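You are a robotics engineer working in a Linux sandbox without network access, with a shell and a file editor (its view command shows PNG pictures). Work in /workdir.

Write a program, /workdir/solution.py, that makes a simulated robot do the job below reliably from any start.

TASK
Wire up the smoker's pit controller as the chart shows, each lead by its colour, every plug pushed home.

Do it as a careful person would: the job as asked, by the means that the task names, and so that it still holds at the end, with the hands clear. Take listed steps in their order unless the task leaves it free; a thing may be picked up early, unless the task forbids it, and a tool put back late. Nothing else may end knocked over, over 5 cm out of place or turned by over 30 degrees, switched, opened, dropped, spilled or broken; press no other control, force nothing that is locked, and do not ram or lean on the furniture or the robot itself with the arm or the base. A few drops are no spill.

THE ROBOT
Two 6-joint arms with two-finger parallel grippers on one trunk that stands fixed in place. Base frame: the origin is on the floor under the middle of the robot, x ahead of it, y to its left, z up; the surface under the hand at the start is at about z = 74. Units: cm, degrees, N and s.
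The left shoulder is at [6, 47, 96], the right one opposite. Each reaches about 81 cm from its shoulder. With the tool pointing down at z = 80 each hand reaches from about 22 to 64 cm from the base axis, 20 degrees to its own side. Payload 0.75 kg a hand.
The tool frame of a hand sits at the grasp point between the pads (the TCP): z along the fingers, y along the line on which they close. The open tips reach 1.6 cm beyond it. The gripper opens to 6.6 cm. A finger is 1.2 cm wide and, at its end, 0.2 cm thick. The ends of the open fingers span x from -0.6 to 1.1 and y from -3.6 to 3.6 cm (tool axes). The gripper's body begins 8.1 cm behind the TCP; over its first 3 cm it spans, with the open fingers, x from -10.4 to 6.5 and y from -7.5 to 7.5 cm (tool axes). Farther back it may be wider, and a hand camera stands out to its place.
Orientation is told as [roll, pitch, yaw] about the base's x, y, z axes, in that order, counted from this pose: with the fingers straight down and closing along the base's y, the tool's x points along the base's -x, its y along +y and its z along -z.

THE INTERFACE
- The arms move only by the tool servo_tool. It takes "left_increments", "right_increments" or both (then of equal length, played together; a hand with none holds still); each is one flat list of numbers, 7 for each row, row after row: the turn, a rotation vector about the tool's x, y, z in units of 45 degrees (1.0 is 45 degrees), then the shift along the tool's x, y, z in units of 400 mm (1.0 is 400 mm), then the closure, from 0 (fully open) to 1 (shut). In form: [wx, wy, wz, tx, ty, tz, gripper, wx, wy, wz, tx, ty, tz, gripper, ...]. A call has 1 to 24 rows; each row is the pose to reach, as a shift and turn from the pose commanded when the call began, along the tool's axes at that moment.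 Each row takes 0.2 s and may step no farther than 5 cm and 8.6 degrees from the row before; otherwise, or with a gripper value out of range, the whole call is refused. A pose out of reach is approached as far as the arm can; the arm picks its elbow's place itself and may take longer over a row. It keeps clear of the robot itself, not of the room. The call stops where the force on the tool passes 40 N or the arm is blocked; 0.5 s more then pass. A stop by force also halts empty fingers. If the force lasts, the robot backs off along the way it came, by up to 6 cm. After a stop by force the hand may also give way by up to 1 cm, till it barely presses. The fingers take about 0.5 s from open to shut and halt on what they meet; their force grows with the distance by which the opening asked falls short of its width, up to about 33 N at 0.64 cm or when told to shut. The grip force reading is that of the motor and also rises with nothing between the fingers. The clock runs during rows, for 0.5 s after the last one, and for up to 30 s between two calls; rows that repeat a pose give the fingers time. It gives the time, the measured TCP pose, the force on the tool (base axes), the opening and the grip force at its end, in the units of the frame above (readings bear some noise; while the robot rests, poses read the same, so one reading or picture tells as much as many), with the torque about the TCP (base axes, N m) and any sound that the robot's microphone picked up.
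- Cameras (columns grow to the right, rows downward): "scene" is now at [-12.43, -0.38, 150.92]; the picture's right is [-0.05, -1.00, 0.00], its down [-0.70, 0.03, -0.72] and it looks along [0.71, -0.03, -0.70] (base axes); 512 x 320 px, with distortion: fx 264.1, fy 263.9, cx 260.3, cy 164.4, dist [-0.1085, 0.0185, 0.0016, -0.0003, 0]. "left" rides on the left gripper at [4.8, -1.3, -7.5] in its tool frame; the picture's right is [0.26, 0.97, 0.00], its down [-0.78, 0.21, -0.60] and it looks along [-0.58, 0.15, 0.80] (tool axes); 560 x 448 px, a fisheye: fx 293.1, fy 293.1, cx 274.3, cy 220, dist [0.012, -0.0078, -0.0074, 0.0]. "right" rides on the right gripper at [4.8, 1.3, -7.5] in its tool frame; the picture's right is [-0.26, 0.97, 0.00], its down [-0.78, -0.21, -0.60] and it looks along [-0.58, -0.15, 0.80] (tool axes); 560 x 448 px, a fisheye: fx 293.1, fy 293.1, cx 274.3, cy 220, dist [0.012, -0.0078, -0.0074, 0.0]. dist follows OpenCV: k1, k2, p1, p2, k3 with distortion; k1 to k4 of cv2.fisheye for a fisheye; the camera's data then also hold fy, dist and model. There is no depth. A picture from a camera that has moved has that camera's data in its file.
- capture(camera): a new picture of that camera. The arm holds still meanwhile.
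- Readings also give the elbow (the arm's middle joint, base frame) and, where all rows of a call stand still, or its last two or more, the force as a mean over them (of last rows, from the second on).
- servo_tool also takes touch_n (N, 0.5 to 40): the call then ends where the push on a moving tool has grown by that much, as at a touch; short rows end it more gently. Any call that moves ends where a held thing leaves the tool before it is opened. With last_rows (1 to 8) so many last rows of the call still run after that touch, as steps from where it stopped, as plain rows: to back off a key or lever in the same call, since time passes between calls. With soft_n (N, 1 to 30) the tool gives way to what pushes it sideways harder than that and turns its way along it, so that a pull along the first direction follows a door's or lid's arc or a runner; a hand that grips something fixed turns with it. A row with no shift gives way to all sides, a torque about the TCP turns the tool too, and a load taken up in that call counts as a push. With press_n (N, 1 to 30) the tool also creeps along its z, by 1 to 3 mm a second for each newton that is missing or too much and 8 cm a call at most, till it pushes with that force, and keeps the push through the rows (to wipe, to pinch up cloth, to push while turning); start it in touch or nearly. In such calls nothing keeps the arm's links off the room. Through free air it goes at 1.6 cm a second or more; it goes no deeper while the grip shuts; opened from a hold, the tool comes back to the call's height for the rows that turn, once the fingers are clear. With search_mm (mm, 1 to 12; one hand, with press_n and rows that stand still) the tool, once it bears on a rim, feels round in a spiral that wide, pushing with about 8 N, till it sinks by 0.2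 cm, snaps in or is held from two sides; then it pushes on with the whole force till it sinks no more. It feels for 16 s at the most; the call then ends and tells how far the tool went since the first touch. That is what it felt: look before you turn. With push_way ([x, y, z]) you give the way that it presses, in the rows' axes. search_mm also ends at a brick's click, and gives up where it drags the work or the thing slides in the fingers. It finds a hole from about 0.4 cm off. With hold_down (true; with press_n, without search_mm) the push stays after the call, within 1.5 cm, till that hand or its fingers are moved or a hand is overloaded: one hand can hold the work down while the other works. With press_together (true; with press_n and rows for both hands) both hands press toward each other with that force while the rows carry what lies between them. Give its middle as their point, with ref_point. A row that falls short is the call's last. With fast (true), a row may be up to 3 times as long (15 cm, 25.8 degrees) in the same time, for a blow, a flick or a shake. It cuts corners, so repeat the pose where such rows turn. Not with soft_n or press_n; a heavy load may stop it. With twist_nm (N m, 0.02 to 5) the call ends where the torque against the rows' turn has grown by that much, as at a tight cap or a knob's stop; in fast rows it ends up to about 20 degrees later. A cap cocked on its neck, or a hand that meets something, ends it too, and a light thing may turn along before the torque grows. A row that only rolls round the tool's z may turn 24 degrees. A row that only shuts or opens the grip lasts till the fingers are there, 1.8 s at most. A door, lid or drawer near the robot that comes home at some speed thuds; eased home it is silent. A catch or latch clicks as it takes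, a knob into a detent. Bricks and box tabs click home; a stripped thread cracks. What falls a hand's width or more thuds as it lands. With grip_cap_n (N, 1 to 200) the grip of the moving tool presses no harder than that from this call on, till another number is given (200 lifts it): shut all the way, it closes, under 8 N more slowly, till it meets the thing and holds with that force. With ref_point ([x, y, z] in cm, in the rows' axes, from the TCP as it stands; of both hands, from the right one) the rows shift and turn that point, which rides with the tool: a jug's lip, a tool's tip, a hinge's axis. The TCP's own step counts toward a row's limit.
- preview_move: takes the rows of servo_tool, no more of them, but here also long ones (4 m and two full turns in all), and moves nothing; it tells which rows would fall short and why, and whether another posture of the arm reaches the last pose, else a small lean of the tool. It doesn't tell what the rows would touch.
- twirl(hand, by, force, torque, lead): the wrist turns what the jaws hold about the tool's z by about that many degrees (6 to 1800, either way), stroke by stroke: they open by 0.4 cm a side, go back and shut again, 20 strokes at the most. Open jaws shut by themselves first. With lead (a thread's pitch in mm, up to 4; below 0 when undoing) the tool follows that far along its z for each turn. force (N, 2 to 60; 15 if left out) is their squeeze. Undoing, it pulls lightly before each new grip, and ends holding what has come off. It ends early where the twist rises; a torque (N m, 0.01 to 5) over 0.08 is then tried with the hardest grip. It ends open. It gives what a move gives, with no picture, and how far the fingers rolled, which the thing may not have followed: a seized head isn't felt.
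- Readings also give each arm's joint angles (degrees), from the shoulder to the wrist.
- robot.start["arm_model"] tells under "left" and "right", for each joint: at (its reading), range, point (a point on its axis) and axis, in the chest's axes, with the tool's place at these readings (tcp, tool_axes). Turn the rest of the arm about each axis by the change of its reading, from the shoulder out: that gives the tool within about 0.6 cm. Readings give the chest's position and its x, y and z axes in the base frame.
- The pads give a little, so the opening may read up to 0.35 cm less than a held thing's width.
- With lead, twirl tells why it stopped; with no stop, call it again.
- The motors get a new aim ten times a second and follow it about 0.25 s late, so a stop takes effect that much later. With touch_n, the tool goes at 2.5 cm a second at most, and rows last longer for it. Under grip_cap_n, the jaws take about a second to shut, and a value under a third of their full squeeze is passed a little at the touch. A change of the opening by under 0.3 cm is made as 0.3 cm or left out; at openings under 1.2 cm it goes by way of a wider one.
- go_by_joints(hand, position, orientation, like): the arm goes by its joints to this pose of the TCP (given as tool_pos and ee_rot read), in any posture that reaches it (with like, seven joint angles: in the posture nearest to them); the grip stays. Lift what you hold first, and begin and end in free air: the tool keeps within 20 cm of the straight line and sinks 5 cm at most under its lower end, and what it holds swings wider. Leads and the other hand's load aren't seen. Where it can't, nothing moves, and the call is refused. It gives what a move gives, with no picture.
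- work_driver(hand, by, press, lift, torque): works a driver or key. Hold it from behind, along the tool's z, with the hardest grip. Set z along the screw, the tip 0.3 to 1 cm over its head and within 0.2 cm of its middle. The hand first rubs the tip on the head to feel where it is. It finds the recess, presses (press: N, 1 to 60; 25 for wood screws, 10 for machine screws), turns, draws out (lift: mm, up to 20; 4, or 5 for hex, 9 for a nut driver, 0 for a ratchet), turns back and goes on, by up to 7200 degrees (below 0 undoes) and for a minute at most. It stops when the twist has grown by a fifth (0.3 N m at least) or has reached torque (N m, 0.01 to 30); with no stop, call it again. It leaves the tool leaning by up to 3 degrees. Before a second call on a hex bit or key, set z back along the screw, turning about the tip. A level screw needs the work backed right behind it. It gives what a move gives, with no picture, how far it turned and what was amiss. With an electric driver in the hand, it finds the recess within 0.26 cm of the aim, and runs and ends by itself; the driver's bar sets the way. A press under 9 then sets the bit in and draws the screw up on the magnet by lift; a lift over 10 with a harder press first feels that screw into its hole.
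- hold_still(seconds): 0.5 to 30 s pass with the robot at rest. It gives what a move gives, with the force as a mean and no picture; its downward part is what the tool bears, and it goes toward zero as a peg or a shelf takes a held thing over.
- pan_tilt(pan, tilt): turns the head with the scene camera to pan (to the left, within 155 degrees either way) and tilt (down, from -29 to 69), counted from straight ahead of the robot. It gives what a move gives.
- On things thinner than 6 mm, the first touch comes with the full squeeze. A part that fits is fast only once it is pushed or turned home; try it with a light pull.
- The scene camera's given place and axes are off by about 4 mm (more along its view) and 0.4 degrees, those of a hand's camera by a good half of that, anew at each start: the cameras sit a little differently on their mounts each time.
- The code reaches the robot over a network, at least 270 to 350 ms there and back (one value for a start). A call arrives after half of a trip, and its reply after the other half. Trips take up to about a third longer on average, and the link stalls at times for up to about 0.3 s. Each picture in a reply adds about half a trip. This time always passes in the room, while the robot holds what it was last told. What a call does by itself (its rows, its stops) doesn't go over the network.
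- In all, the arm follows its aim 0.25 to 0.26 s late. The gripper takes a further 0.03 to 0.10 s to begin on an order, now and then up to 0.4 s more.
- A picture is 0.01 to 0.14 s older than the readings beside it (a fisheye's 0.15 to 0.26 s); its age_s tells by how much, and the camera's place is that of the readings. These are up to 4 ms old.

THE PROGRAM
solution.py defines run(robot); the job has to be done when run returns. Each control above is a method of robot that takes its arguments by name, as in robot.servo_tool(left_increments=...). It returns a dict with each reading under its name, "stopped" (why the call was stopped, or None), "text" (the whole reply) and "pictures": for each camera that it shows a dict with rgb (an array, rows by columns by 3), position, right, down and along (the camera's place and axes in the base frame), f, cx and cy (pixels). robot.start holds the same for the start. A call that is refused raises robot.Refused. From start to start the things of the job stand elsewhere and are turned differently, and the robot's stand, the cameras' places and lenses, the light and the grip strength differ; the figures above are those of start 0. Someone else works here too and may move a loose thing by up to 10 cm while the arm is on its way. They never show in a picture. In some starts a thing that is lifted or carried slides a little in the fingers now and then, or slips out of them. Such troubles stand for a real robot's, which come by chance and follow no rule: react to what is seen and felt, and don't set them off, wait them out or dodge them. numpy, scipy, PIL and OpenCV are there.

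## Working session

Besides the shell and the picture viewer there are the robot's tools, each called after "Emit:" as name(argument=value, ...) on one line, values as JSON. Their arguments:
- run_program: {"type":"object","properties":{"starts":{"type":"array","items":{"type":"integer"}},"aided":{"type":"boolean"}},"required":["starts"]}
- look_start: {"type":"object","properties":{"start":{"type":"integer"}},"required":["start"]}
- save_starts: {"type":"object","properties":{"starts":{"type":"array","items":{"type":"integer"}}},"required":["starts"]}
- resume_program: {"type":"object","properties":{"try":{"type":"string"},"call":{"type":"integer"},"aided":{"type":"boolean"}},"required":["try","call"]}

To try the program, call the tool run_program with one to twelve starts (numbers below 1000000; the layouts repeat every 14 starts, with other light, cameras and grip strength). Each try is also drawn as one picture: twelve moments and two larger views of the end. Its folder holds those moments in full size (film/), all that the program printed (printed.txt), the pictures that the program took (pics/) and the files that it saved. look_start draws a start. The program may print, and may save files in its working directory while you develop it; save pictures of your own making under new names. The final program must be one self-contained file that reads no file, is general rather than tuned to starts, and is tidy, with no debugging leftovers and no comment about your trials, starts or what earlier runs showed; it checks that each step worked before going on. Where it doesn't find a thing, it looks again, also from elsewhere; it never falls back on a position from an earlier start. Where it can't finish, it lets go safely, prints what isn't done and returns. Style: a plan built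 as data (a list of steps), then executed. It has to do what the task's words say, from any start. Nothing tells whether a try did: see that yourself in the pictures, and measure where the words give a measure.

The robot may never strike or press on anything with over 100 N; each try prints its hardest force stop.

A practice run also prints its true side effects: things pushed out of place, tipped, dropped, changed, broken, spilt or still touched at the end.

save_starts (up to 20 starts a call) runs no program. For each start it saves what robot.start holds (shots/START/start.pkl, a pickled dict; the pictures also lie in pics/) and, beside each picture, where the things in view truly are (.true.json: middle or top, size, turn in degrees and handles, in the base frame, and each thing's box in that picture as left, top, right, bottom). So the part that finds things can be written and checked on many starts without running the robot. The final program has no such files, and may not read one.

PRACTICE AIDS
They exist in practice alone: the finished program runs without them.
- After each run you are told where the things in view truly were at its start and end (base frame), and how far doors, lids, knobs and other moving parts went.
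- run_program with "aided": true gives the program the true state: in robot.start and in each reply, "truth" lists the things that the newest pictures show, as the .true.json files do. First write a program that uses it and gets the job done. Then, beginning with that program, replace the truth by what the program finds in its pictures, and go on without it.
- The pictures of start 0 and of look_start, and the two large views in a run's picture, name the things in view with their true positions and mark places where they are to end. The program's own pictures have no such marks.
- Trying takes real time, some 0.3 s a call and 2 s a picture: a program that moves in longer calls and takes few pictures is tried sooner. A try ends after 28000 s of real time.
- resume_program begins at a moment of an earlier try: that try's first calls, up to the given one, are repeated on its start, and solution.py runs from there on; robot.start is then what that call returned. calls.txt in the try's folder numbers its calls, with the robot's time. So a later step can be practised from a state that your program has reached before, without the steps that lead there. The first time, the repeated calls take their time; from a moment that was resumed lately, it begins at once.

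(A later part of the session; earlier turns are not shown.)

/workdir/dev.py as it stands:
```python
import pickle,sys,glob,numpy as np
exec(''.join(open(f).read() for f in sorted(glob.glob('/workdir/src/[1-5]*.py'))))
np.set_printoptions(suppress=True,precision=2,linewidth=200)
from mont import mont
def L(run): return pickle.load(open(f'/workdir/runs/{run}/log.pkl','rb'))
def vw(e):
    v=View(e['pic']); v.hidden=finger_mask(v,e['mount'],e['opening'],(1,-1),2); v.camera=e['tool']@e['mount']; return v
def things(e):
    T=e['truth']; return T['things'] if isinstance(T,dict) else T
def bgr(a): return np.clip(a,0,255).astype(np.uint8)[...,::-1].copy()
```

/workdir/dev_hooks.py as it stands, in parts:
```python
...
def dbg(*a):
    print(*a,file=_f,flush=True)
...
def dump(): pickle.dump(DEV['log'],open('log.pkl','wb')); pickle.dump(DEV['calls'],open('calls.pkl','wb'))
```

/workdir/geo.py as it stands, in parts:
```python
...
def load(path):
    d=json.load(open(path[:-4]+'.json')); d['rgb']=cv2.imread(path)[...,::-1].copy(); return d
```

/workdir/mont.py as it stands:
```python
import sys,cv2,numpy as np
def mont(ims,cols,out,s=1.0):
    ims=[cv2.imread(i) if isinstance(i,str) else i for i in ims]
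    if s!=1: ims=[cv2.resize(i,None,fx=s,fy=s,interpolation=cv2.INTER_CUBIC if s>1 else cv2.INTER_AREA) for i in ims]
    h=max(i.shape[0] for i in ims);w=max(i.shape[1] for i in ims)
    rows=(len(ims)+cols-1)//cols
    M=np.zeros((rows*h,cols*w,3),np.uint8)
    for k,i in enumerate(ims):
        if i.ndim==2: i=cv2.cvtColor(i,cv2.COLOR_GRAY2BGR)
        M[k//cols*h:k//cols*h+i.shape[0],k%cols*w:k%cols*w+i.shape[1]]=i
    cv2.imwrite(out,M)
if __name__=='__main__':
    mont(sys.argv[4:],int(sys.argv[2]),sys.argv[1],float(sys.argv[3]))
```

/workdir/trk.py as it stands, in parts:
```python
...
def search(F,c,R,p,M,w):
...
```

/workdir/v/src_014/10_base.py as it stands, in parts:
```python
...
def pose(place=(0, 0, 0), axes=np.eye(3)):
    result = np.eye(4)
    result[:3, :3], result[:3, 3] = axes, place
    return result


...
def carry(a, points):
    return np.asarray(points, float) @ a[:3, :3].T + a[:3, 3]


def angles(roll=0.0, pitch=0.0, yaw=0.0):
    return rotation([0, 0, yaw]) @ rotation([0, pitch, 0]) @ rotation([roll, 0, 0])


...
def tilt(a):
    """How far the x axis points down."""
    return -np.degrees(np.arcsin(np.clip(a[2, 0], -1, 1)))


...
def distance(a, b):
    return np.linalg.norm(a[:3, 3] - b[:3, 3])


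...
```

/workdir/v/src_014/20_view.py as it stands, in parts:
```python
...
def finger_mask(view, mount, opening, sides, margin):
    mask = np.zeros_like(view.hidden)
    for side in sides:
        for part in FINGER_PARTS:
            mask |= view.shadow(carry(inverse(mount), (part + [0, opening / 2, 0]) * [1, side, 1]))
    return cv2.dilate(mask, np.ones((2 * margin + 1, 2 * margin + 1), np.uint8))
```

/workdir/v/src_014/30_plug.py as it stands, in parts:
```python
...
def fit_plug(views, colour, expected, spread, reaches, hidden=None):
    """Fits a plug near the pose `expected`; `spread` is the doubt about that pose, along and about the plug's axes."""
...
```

View /workdir/v/m.png

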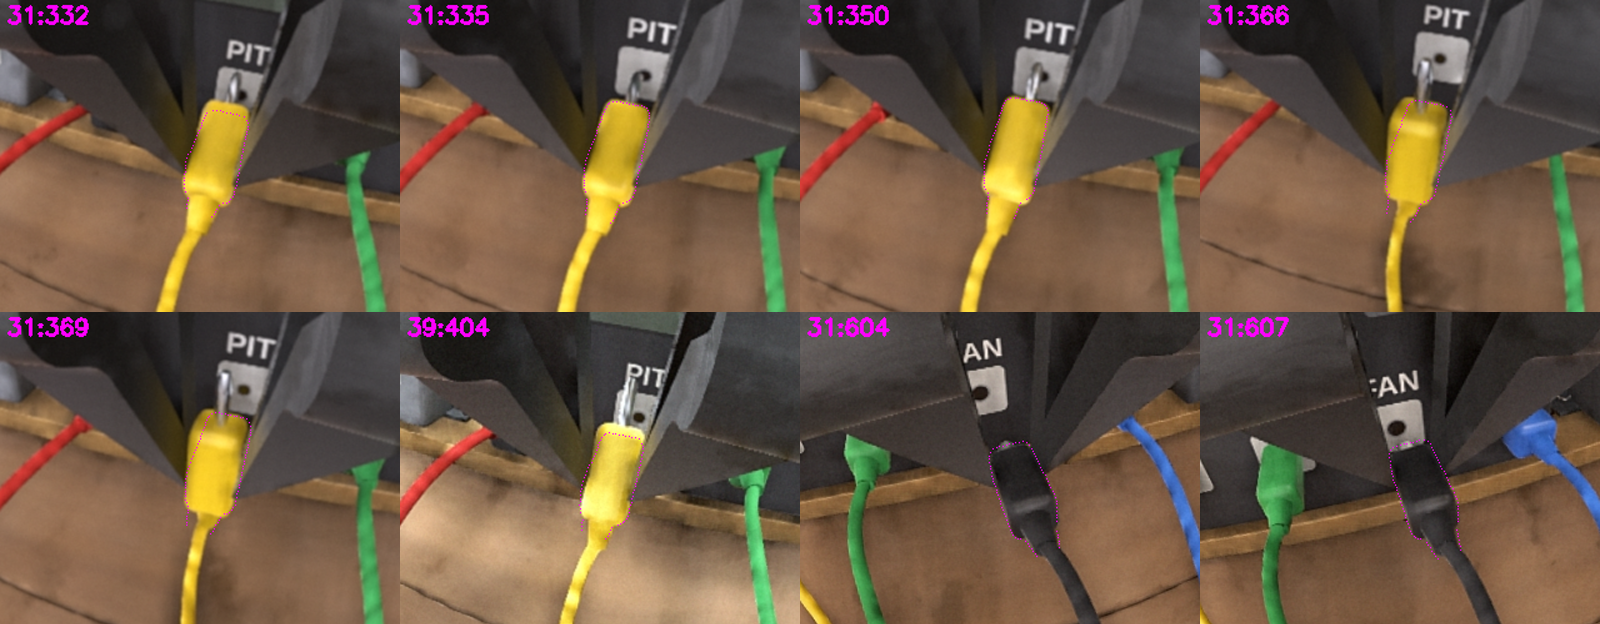

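```bash
cd /workdir && cat > an19.py <<'EOF'
from dev import *
rows=[]
for d in sorted(glob.glob('runs/014*')):
    run=d[5:];l=L(run)
    for e in l:
        F=e.get('fits',[])
        if len(F)!=2 or not 1.0<e['opening']<1.6: continue
        c,firm,expected=F[0]
        v=vw(e);side=1 if e['hand']=='left' else -1
        near=finger_mask(v,e['mount'],e['opening'],(-side,),1)
        B=pose(e['state'][:3],angles(yaw=e['state'][3]));p=carry(B,firm[:3,3])
        T=[t for t in things(e) if t['name']==c+' plug']
        if not T: continue
        t=min(T,key=lambda t:np.linalg.norm(t['centre']-p))
        P,f=fit_plug([v],c,expected,[0.2,0.05,0.12,0.5,2,0.7],(9,6,4,2),near)
        res=[(len(f.matched),f.expected,tilt(P),0)]
        for pit in (0,-30,-60,-90,30):
            P,f=fit_plug([v],c,expected@pose(axes=angles(pitch=pit)),[0.6,0.05,0.4,0.5,10,0.7],(20,14,9,6,4,2),near)
            res.append((len(f.matched),f.expected,tilt(P),distance(P,expected)))
        rows.append((run[9:],e['n'],c,90-t['tilt'],tilt(expected),res))
pickle.dump(rows,open('v/an19.pkl','wb'))
EOF
time python3 an19.py; cat > an20.py <<'EOF'
import pickle,numpy as np
R=pickle.load(open('v/an19.pkl','rb'));print(len(R))
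for c in 'red yellow green blue black'.split():
    print(c,np.percentile([r[5][0][0]/r[5][0][1] for r in R if r[2]==c and abs(r[3])<6],[0,5,25,50]).round(2))
for run,n,c,tt,te,res in R:
    s=[2*m-x for m,x,*_ in res];b=int(np.argmax(s))
    if abs(tt)>6 or s[b]-s[0]>12: print(run,n,c[:3],tt,'%.0f'%te,'gain',s[b]-s[0],'|'.join('%d/%d %.0f %.1f'%r for r in res))
EOF
python3 an20.py
```

```text
299
red [0.75 0.78 0.86 0.89]
yellow [0.79 0.81 0.83 0.87]
green [0.22 0.74 0.85 0.9 ]
blue [0.31 0.85 0.91 0.94]
black [0.36 0.39 0.49 0.55]
29 402 bla -7 0 gain 1 34/67 -1 0.0|39/77 -24 0.5|39/76 -29 0.5|38/76 -35 0.5|26/77 -71 0.6|31/63 -2 0.5
30 73 blu 1 -6 gain 123 25/80 -7 0.0|93/93 1 1.2|43/86 -6 1.0|39/90 -17 0.8|18/81 -89 0.5|37/62 25 1.0
30 92 blu 7 -1 gain 15 83/95 5 0.0|91/96 7 0.3|91/96 7 0.3|68/99 -4 0.3|56/109 -53 0.7|90/94 7 0.3
30 111 blu 33 -6 gain 123 17/98 -7 0.0|69/79 36 0.7|53/121 -52 1.4|53/118 -54 1.4|46/84 -73 0.9|69/79 36 0.8
31 332 yel -36 -0 gain 38 29/54 -2 0.0|48/63 -12 0.5|51/67 -29 0.7|56/70 -42 0.7|52/70 -65 0.5|44/61 -13 0.6
31 335 yel -24 0 gain 12 48/64 0 0.0|54/65 2 0.1|57/70 -23 0.3|54/72 -55 0.1|56/70 -57 0.2|54/65 4 0.2
31 347 yel -34 -1 gain 9 48/64 -2 0.0|47/64 -0 0.1|48/76 -34 0.3|54/76 -53 0.2|53/72 -56 0.2|53/65 3 0.3
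31 350 yel -33 1 gain 7 56/67 -0 0.0|60/68 -2 0.1|56/74 -32 0.4|57/72 -52 0.2|53/68 -57 0.1|56/65 2 0.2
31 366 yel -87 1 gain 65 22/65 0 0.0|26/64 -7 0.4|53/65 -88 0.4|51/63 -87 0.4|54/64 -87 0.5|29/45 32 0.6
31 369 yel -88 0 gain 53 23/64 0 0.0|34/75 7 1.0|45/65 -90 0.3|44/62 -88 0.4|49/63 -87 0.4|27/43 27 0.6
31 385 yel -89 -0 gain 32 36/71 -1 0.0|31/65 -1 0.2|41/79 -7 0.4|50/67 -82 0.5|49/66 -80 0.5|33/43 18 0.5
31 388 yel -89 1 gain 37 39/75 0 0.0|41/79 -5 0.4|37/80 -7 0.4|51/63 -87 0.8|53/66 -86 0.7|24/42 21 0.4
31 404 yel -89 1 gain 52 33/76 0 0.0|24/60 2 0.3|29/81 -9 0.3|53/67 -82 0.5|55/68 -82 0.4|31/44 25 0.7
31 407 yel -89 1 gain 39 38/77 -1 0.0|40/77 -2 0.0|38/85 -7 0.1|52/66 -84 0.6|52/66 -83 0.5|27/45 20 0.6
31 423 yel -89 1 gain 39 39/77 0 0.0|33/75 -4 0.3|37/81 -3 0.1|54/68 -83 0.5|54/68 -82 0.5|26/45 22 0.6
31 426 yel -89 1 gain 40 40/78 1 0.0|40/78 0 0.1|39/81 -1 0.1|55/68 -82 0.6|53/66 -81 0.5|26/42 22 0.5
31 442 yel -89 0 gain 49 36/76 -2 0.0|34/70 -5 0.3|37/79 -6 0.3|54/67 -83 0.5|56/67 -82 0.5|29/43 24 0.7
31 445 yel -89 2 gain 35 39/75 1 0.0|32/71 -3 0.4|33/81 -6 0.4|52/66 -86 0.7|52/66 -85 0.6|25/41 24 0.6
31 604 bla 8 0 gain 11 44/70 4 0.0|49/69 5 0.5|47/68 4 0.5|25/84 -35 0.8|22/84 -76 0.5|46/67 5 0.5
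31 607 bla 4 -4 gain 22 45/72 -3 0.0|54/70 -1 0.5|55/70 -2 0.5|37/88 -33 0.4|31/83 -77 0.4|53/70 1 0.4
31 626 bla 10 2 gain 7 43/81 2 0.0|24/72 -8 0.6|26/76 -27 0.3|24/81 -54 0.4|26/79 -69 0.5|39/66 17 0.7
32 436 gre 0 -8 gain 13 45/54 1 0.0|49/54 3 0.7|51/53 3 0.7|26/100 -66 0.8|25/105 -86 1.0|24/51 19 0.7
32 474 gre 2 -8 gain 76 11/49 -8 0.0|52/56 5 0.9|52/55 4 0.9|28/106 -59 0.9|28/105 -85 1.2|21/49 16 0.5
34 96 blu 2 -6 gain 103 23/73 -6 0.0|81/86 4 1.1|80/86 4 1.1|58/98 -9 1.1|17/82 -88 0.2|28/58 30 0.4
34 115 blu 24 0 gain 61 20/88 2 0.0|41/70 29 0.6|35/78 9 0.7|30/121 -33 1.2|49/109 -81 1.1|42/71 29 0.6
34 391 gre -7 0 gain 9 47/56 -3 0.0|52/57 -4 0.1|50/58 -5 0.1|41/67 -16 0.3|35/78 -62 0.3|48/56 -3 0.2
36 477 bla -9 -0 gain 17 30/59 -4 0.0|42/66 -13 0.3|42/67 -15 0.3|42/68 -18 0.3|25/75 -84 0.4|41/65 -10 0.3
39 404 yel -68 -0 gain 63 23/55 -3 0.0|45/66 -25 0.7|60/66 -63 0.7|56/67 -66 0.7|57/66 -80 0.7|44/64 -21 0.7
real	1m52.728s
user	1m51.293s
sys	0m1.301s
```

```bash
cd /workdir && cat > an21.py <<'EOF'
import re,glob,collections,numpy as np,sys
S=collections.defaultdict(list);G=collections.defaultdict(list)
for d in sorted(glob.glob('runs/%s*'%sys.argv[1])):
    cur=None
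    for l in open(d+'/dbg.txt'):
        m=re.match(r'#(\d+) t=\d+ gap_at\((.*)',l)
        if m: cur=[d[-2:],m[1],re.search('red|yellow|green|blue|black',m[2])[0],[]]
        elif cur:
            m=re.search(r' fit \w+ \[([^\]]*)\] (\d+)/(\d+)',l)
            if m: cur[3].append((int(m[2]),int(m[3])))
            if '-> gap_at' in l:
                b=max(cur[3][-2:]);S[cur[2]].append(b[0]/b[1]);G[cur[2]].append(float(l.split()[-1]))
                if len(cur[3])>2 or abs(G[cur[2]][-1])>.2: print(cur,l.strip())
                cur=None
            elif re.match(r'#\d+ t=',l): print('NONE',cur);cur=None
for c in S: print(c,len(S[c]),np.percentile(S[c],[0,5,25,50]).round(2),np.percentile(G[c],[0,5,50,95,100]).round(2))
EOF
python3 an21.py 014;python3 an21.py 013 | tail -5
```

```text
NONE ['28', '462', 'blue', [(0, 57), (0, 61), (0, 47), (0, 47), (0, 48), (0, 49)]]
NONE ['28', '537', 'black', [(4, 46), (4, 45), (5, 37), (5, 37), (8, 38), (8, 38)]]
NONE ['28', '614', 'red', [(0, 51), (0, 56), (0, 41), (0, 43), (0, 42), (0, 46)]]
NONE ['28', '680', 'red', [(0, 56), (0, 58), (0, 47), (0, 47), (0, 46), (0, 48)]]
['28', '871', 'blue', [(20, 63), (21, 58), (12, 50), (48, 51)]] -> gap_at 0.19
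['28', '879', 'blue', [(45, 60), (44, 59)]] -> gap_at 0.53
NONE ['28', '929', 'red', [(0, 54), (0, 57), (0, 47), (0, 47), (0, 47), (0, 48)]]
['28', '978', 'blue', [(19, 62), (21, 59), (10, 47), (50, 50)]] -> gap_at 0.18
NONE ['28', '1000', 'red', [(0, 55), (0, 59), (0, 47), (0, 47), (0, 46), (0, 48)]]
NONE ['28', '1036', 'red', [(0, 49), (0, 53), (0, 42), (0, 44), (0, 42), (0, 46)]]
NONE ['28', '1067', 'red', [(0, 56), (0, 58), (0, 47), (0, 49), (0, 46), (0, 48)]]
['29', '456', 'blue', [(61, 61), (61, 61)]] -> gap_at 0.24
NONE ['30', '117', 'blue', [(0, 62), (0, 65), (0, 53), (0, 55), (0, 53), (0, 55)]]
['30', '601', 'black', [(25, 54), (22, 55)]] -> gap_at -0.39
NONE ['31', '464', 'yellow', [(0, 60), (0, 64), (0, 47), (0, 50), (0, 47), (0, 50)]]
NONE ['31', '651', 'black', [(4, 59), (8, 63), (4, 51), (7, 52), (5, 51), (7, 51)]]
['31', '802', 'red', [(57, 57), (57, 57)]] -> gap_at 0.22
NONE ['32', '496', 'green', [(0, 43), (0, 48), (0, 37), (0, 40), (0, 38), (0, 40)]]
NONE ['32', '615', 'yellow', [(0, 53), (0, 56), (0, 44), (0, 46), (0, 43), (0, 46)]]
NONE ['32', '719', 'yellow', [(0, 52), (0, 55), (0, 43), (0, 46), (0, 43), (0, 46)]]
['32', '780', 'red', [(56, 56), (54, 54)]] -> gap_at 0.28
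['33', '117', 'blue', [(53, 60), (54, 60)]] -> gap_at 0.89
NONE ['33', '139', 'blue', [(7, 61), (6, 57), (9, 48), (7, 47), (0, 46), (0, 51)]]
NONE ['33', '326', 'green', [(0, 46), (0, 47), (0, 38), (0, 41), (0, 39), (0, 41)]]
NONE ['34', '121', 'blue', [(0, 63), (0, 66), (0, 51), (0, 51), (0, 49), (0, 51)]]
['34', '591', 'black', [(34, 54), (31, 52)]] -> gap_at -0.25
['37', '444', 'black', [(19, 52), (19, 53), (17, 41), (17, 43)]] -> gap_at -0.20
['37', '486', 'black', [(33, 54), (31, 53)]] -> gap_at -0.26
['37', '490', 'black', [(30, 51), (30, 51)]] -> gap_at -0.29
['39', '306', 'green', [(51, 51), (51, 51)]] -> gap_at 0.92
NONE ['39', '410', 'yellow', [(0, 57), (0, 60), (0, 46), (0, 46), (0, 47), (0, 49)]]
['39', '574', 'black', [(24, 51), (24, 50)]] -> gap_at -0.26
['39', '582', 'black', [(26, 51), (27, 52)]] -> gap_at -0.23
blue 54 [0.75 0.79 0.85 0.95] [-0.14 -0.06 -0.    0.21  0.89]
red 50 [0.87 0.93 1.   1.  ] [-0.01  0.    0.05  0.16  0.28]
green 53 [0.78 0.88 0.96 0.98] [-0.1  -0.02  0.03  0.16  0.92]
yellow 50 [0.81 0.92 0.98 1.  ] [-0.06 -0.04  0.02  0.17  0.18]
black 51 [0.4  0.46 0.56 0.61] [-0.39 -0.26 -0.11  0.03  0.09]
blue 65 [0.74 0.78 0.85 0.92] [-0.16 -0.04  0.02  0.14  0.85]
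red 70 [0.82 0.91 0.96 1.  ] [-0.03 -0.01  0.04  0.14  0.17]
yellow 68 [0.91 0.93 0.97 1.  ] [-0.03 -0.01  0.05  0.14  0.22]
green 64 [0.75 0.83 0.91 0.98] [-0.07 -0.03  0.03  0.16  0.76]
black 68 [0.43 0.45 0.54 0.6 ] [-0.28 -0.21 -0.08  0.06  0.26]
```

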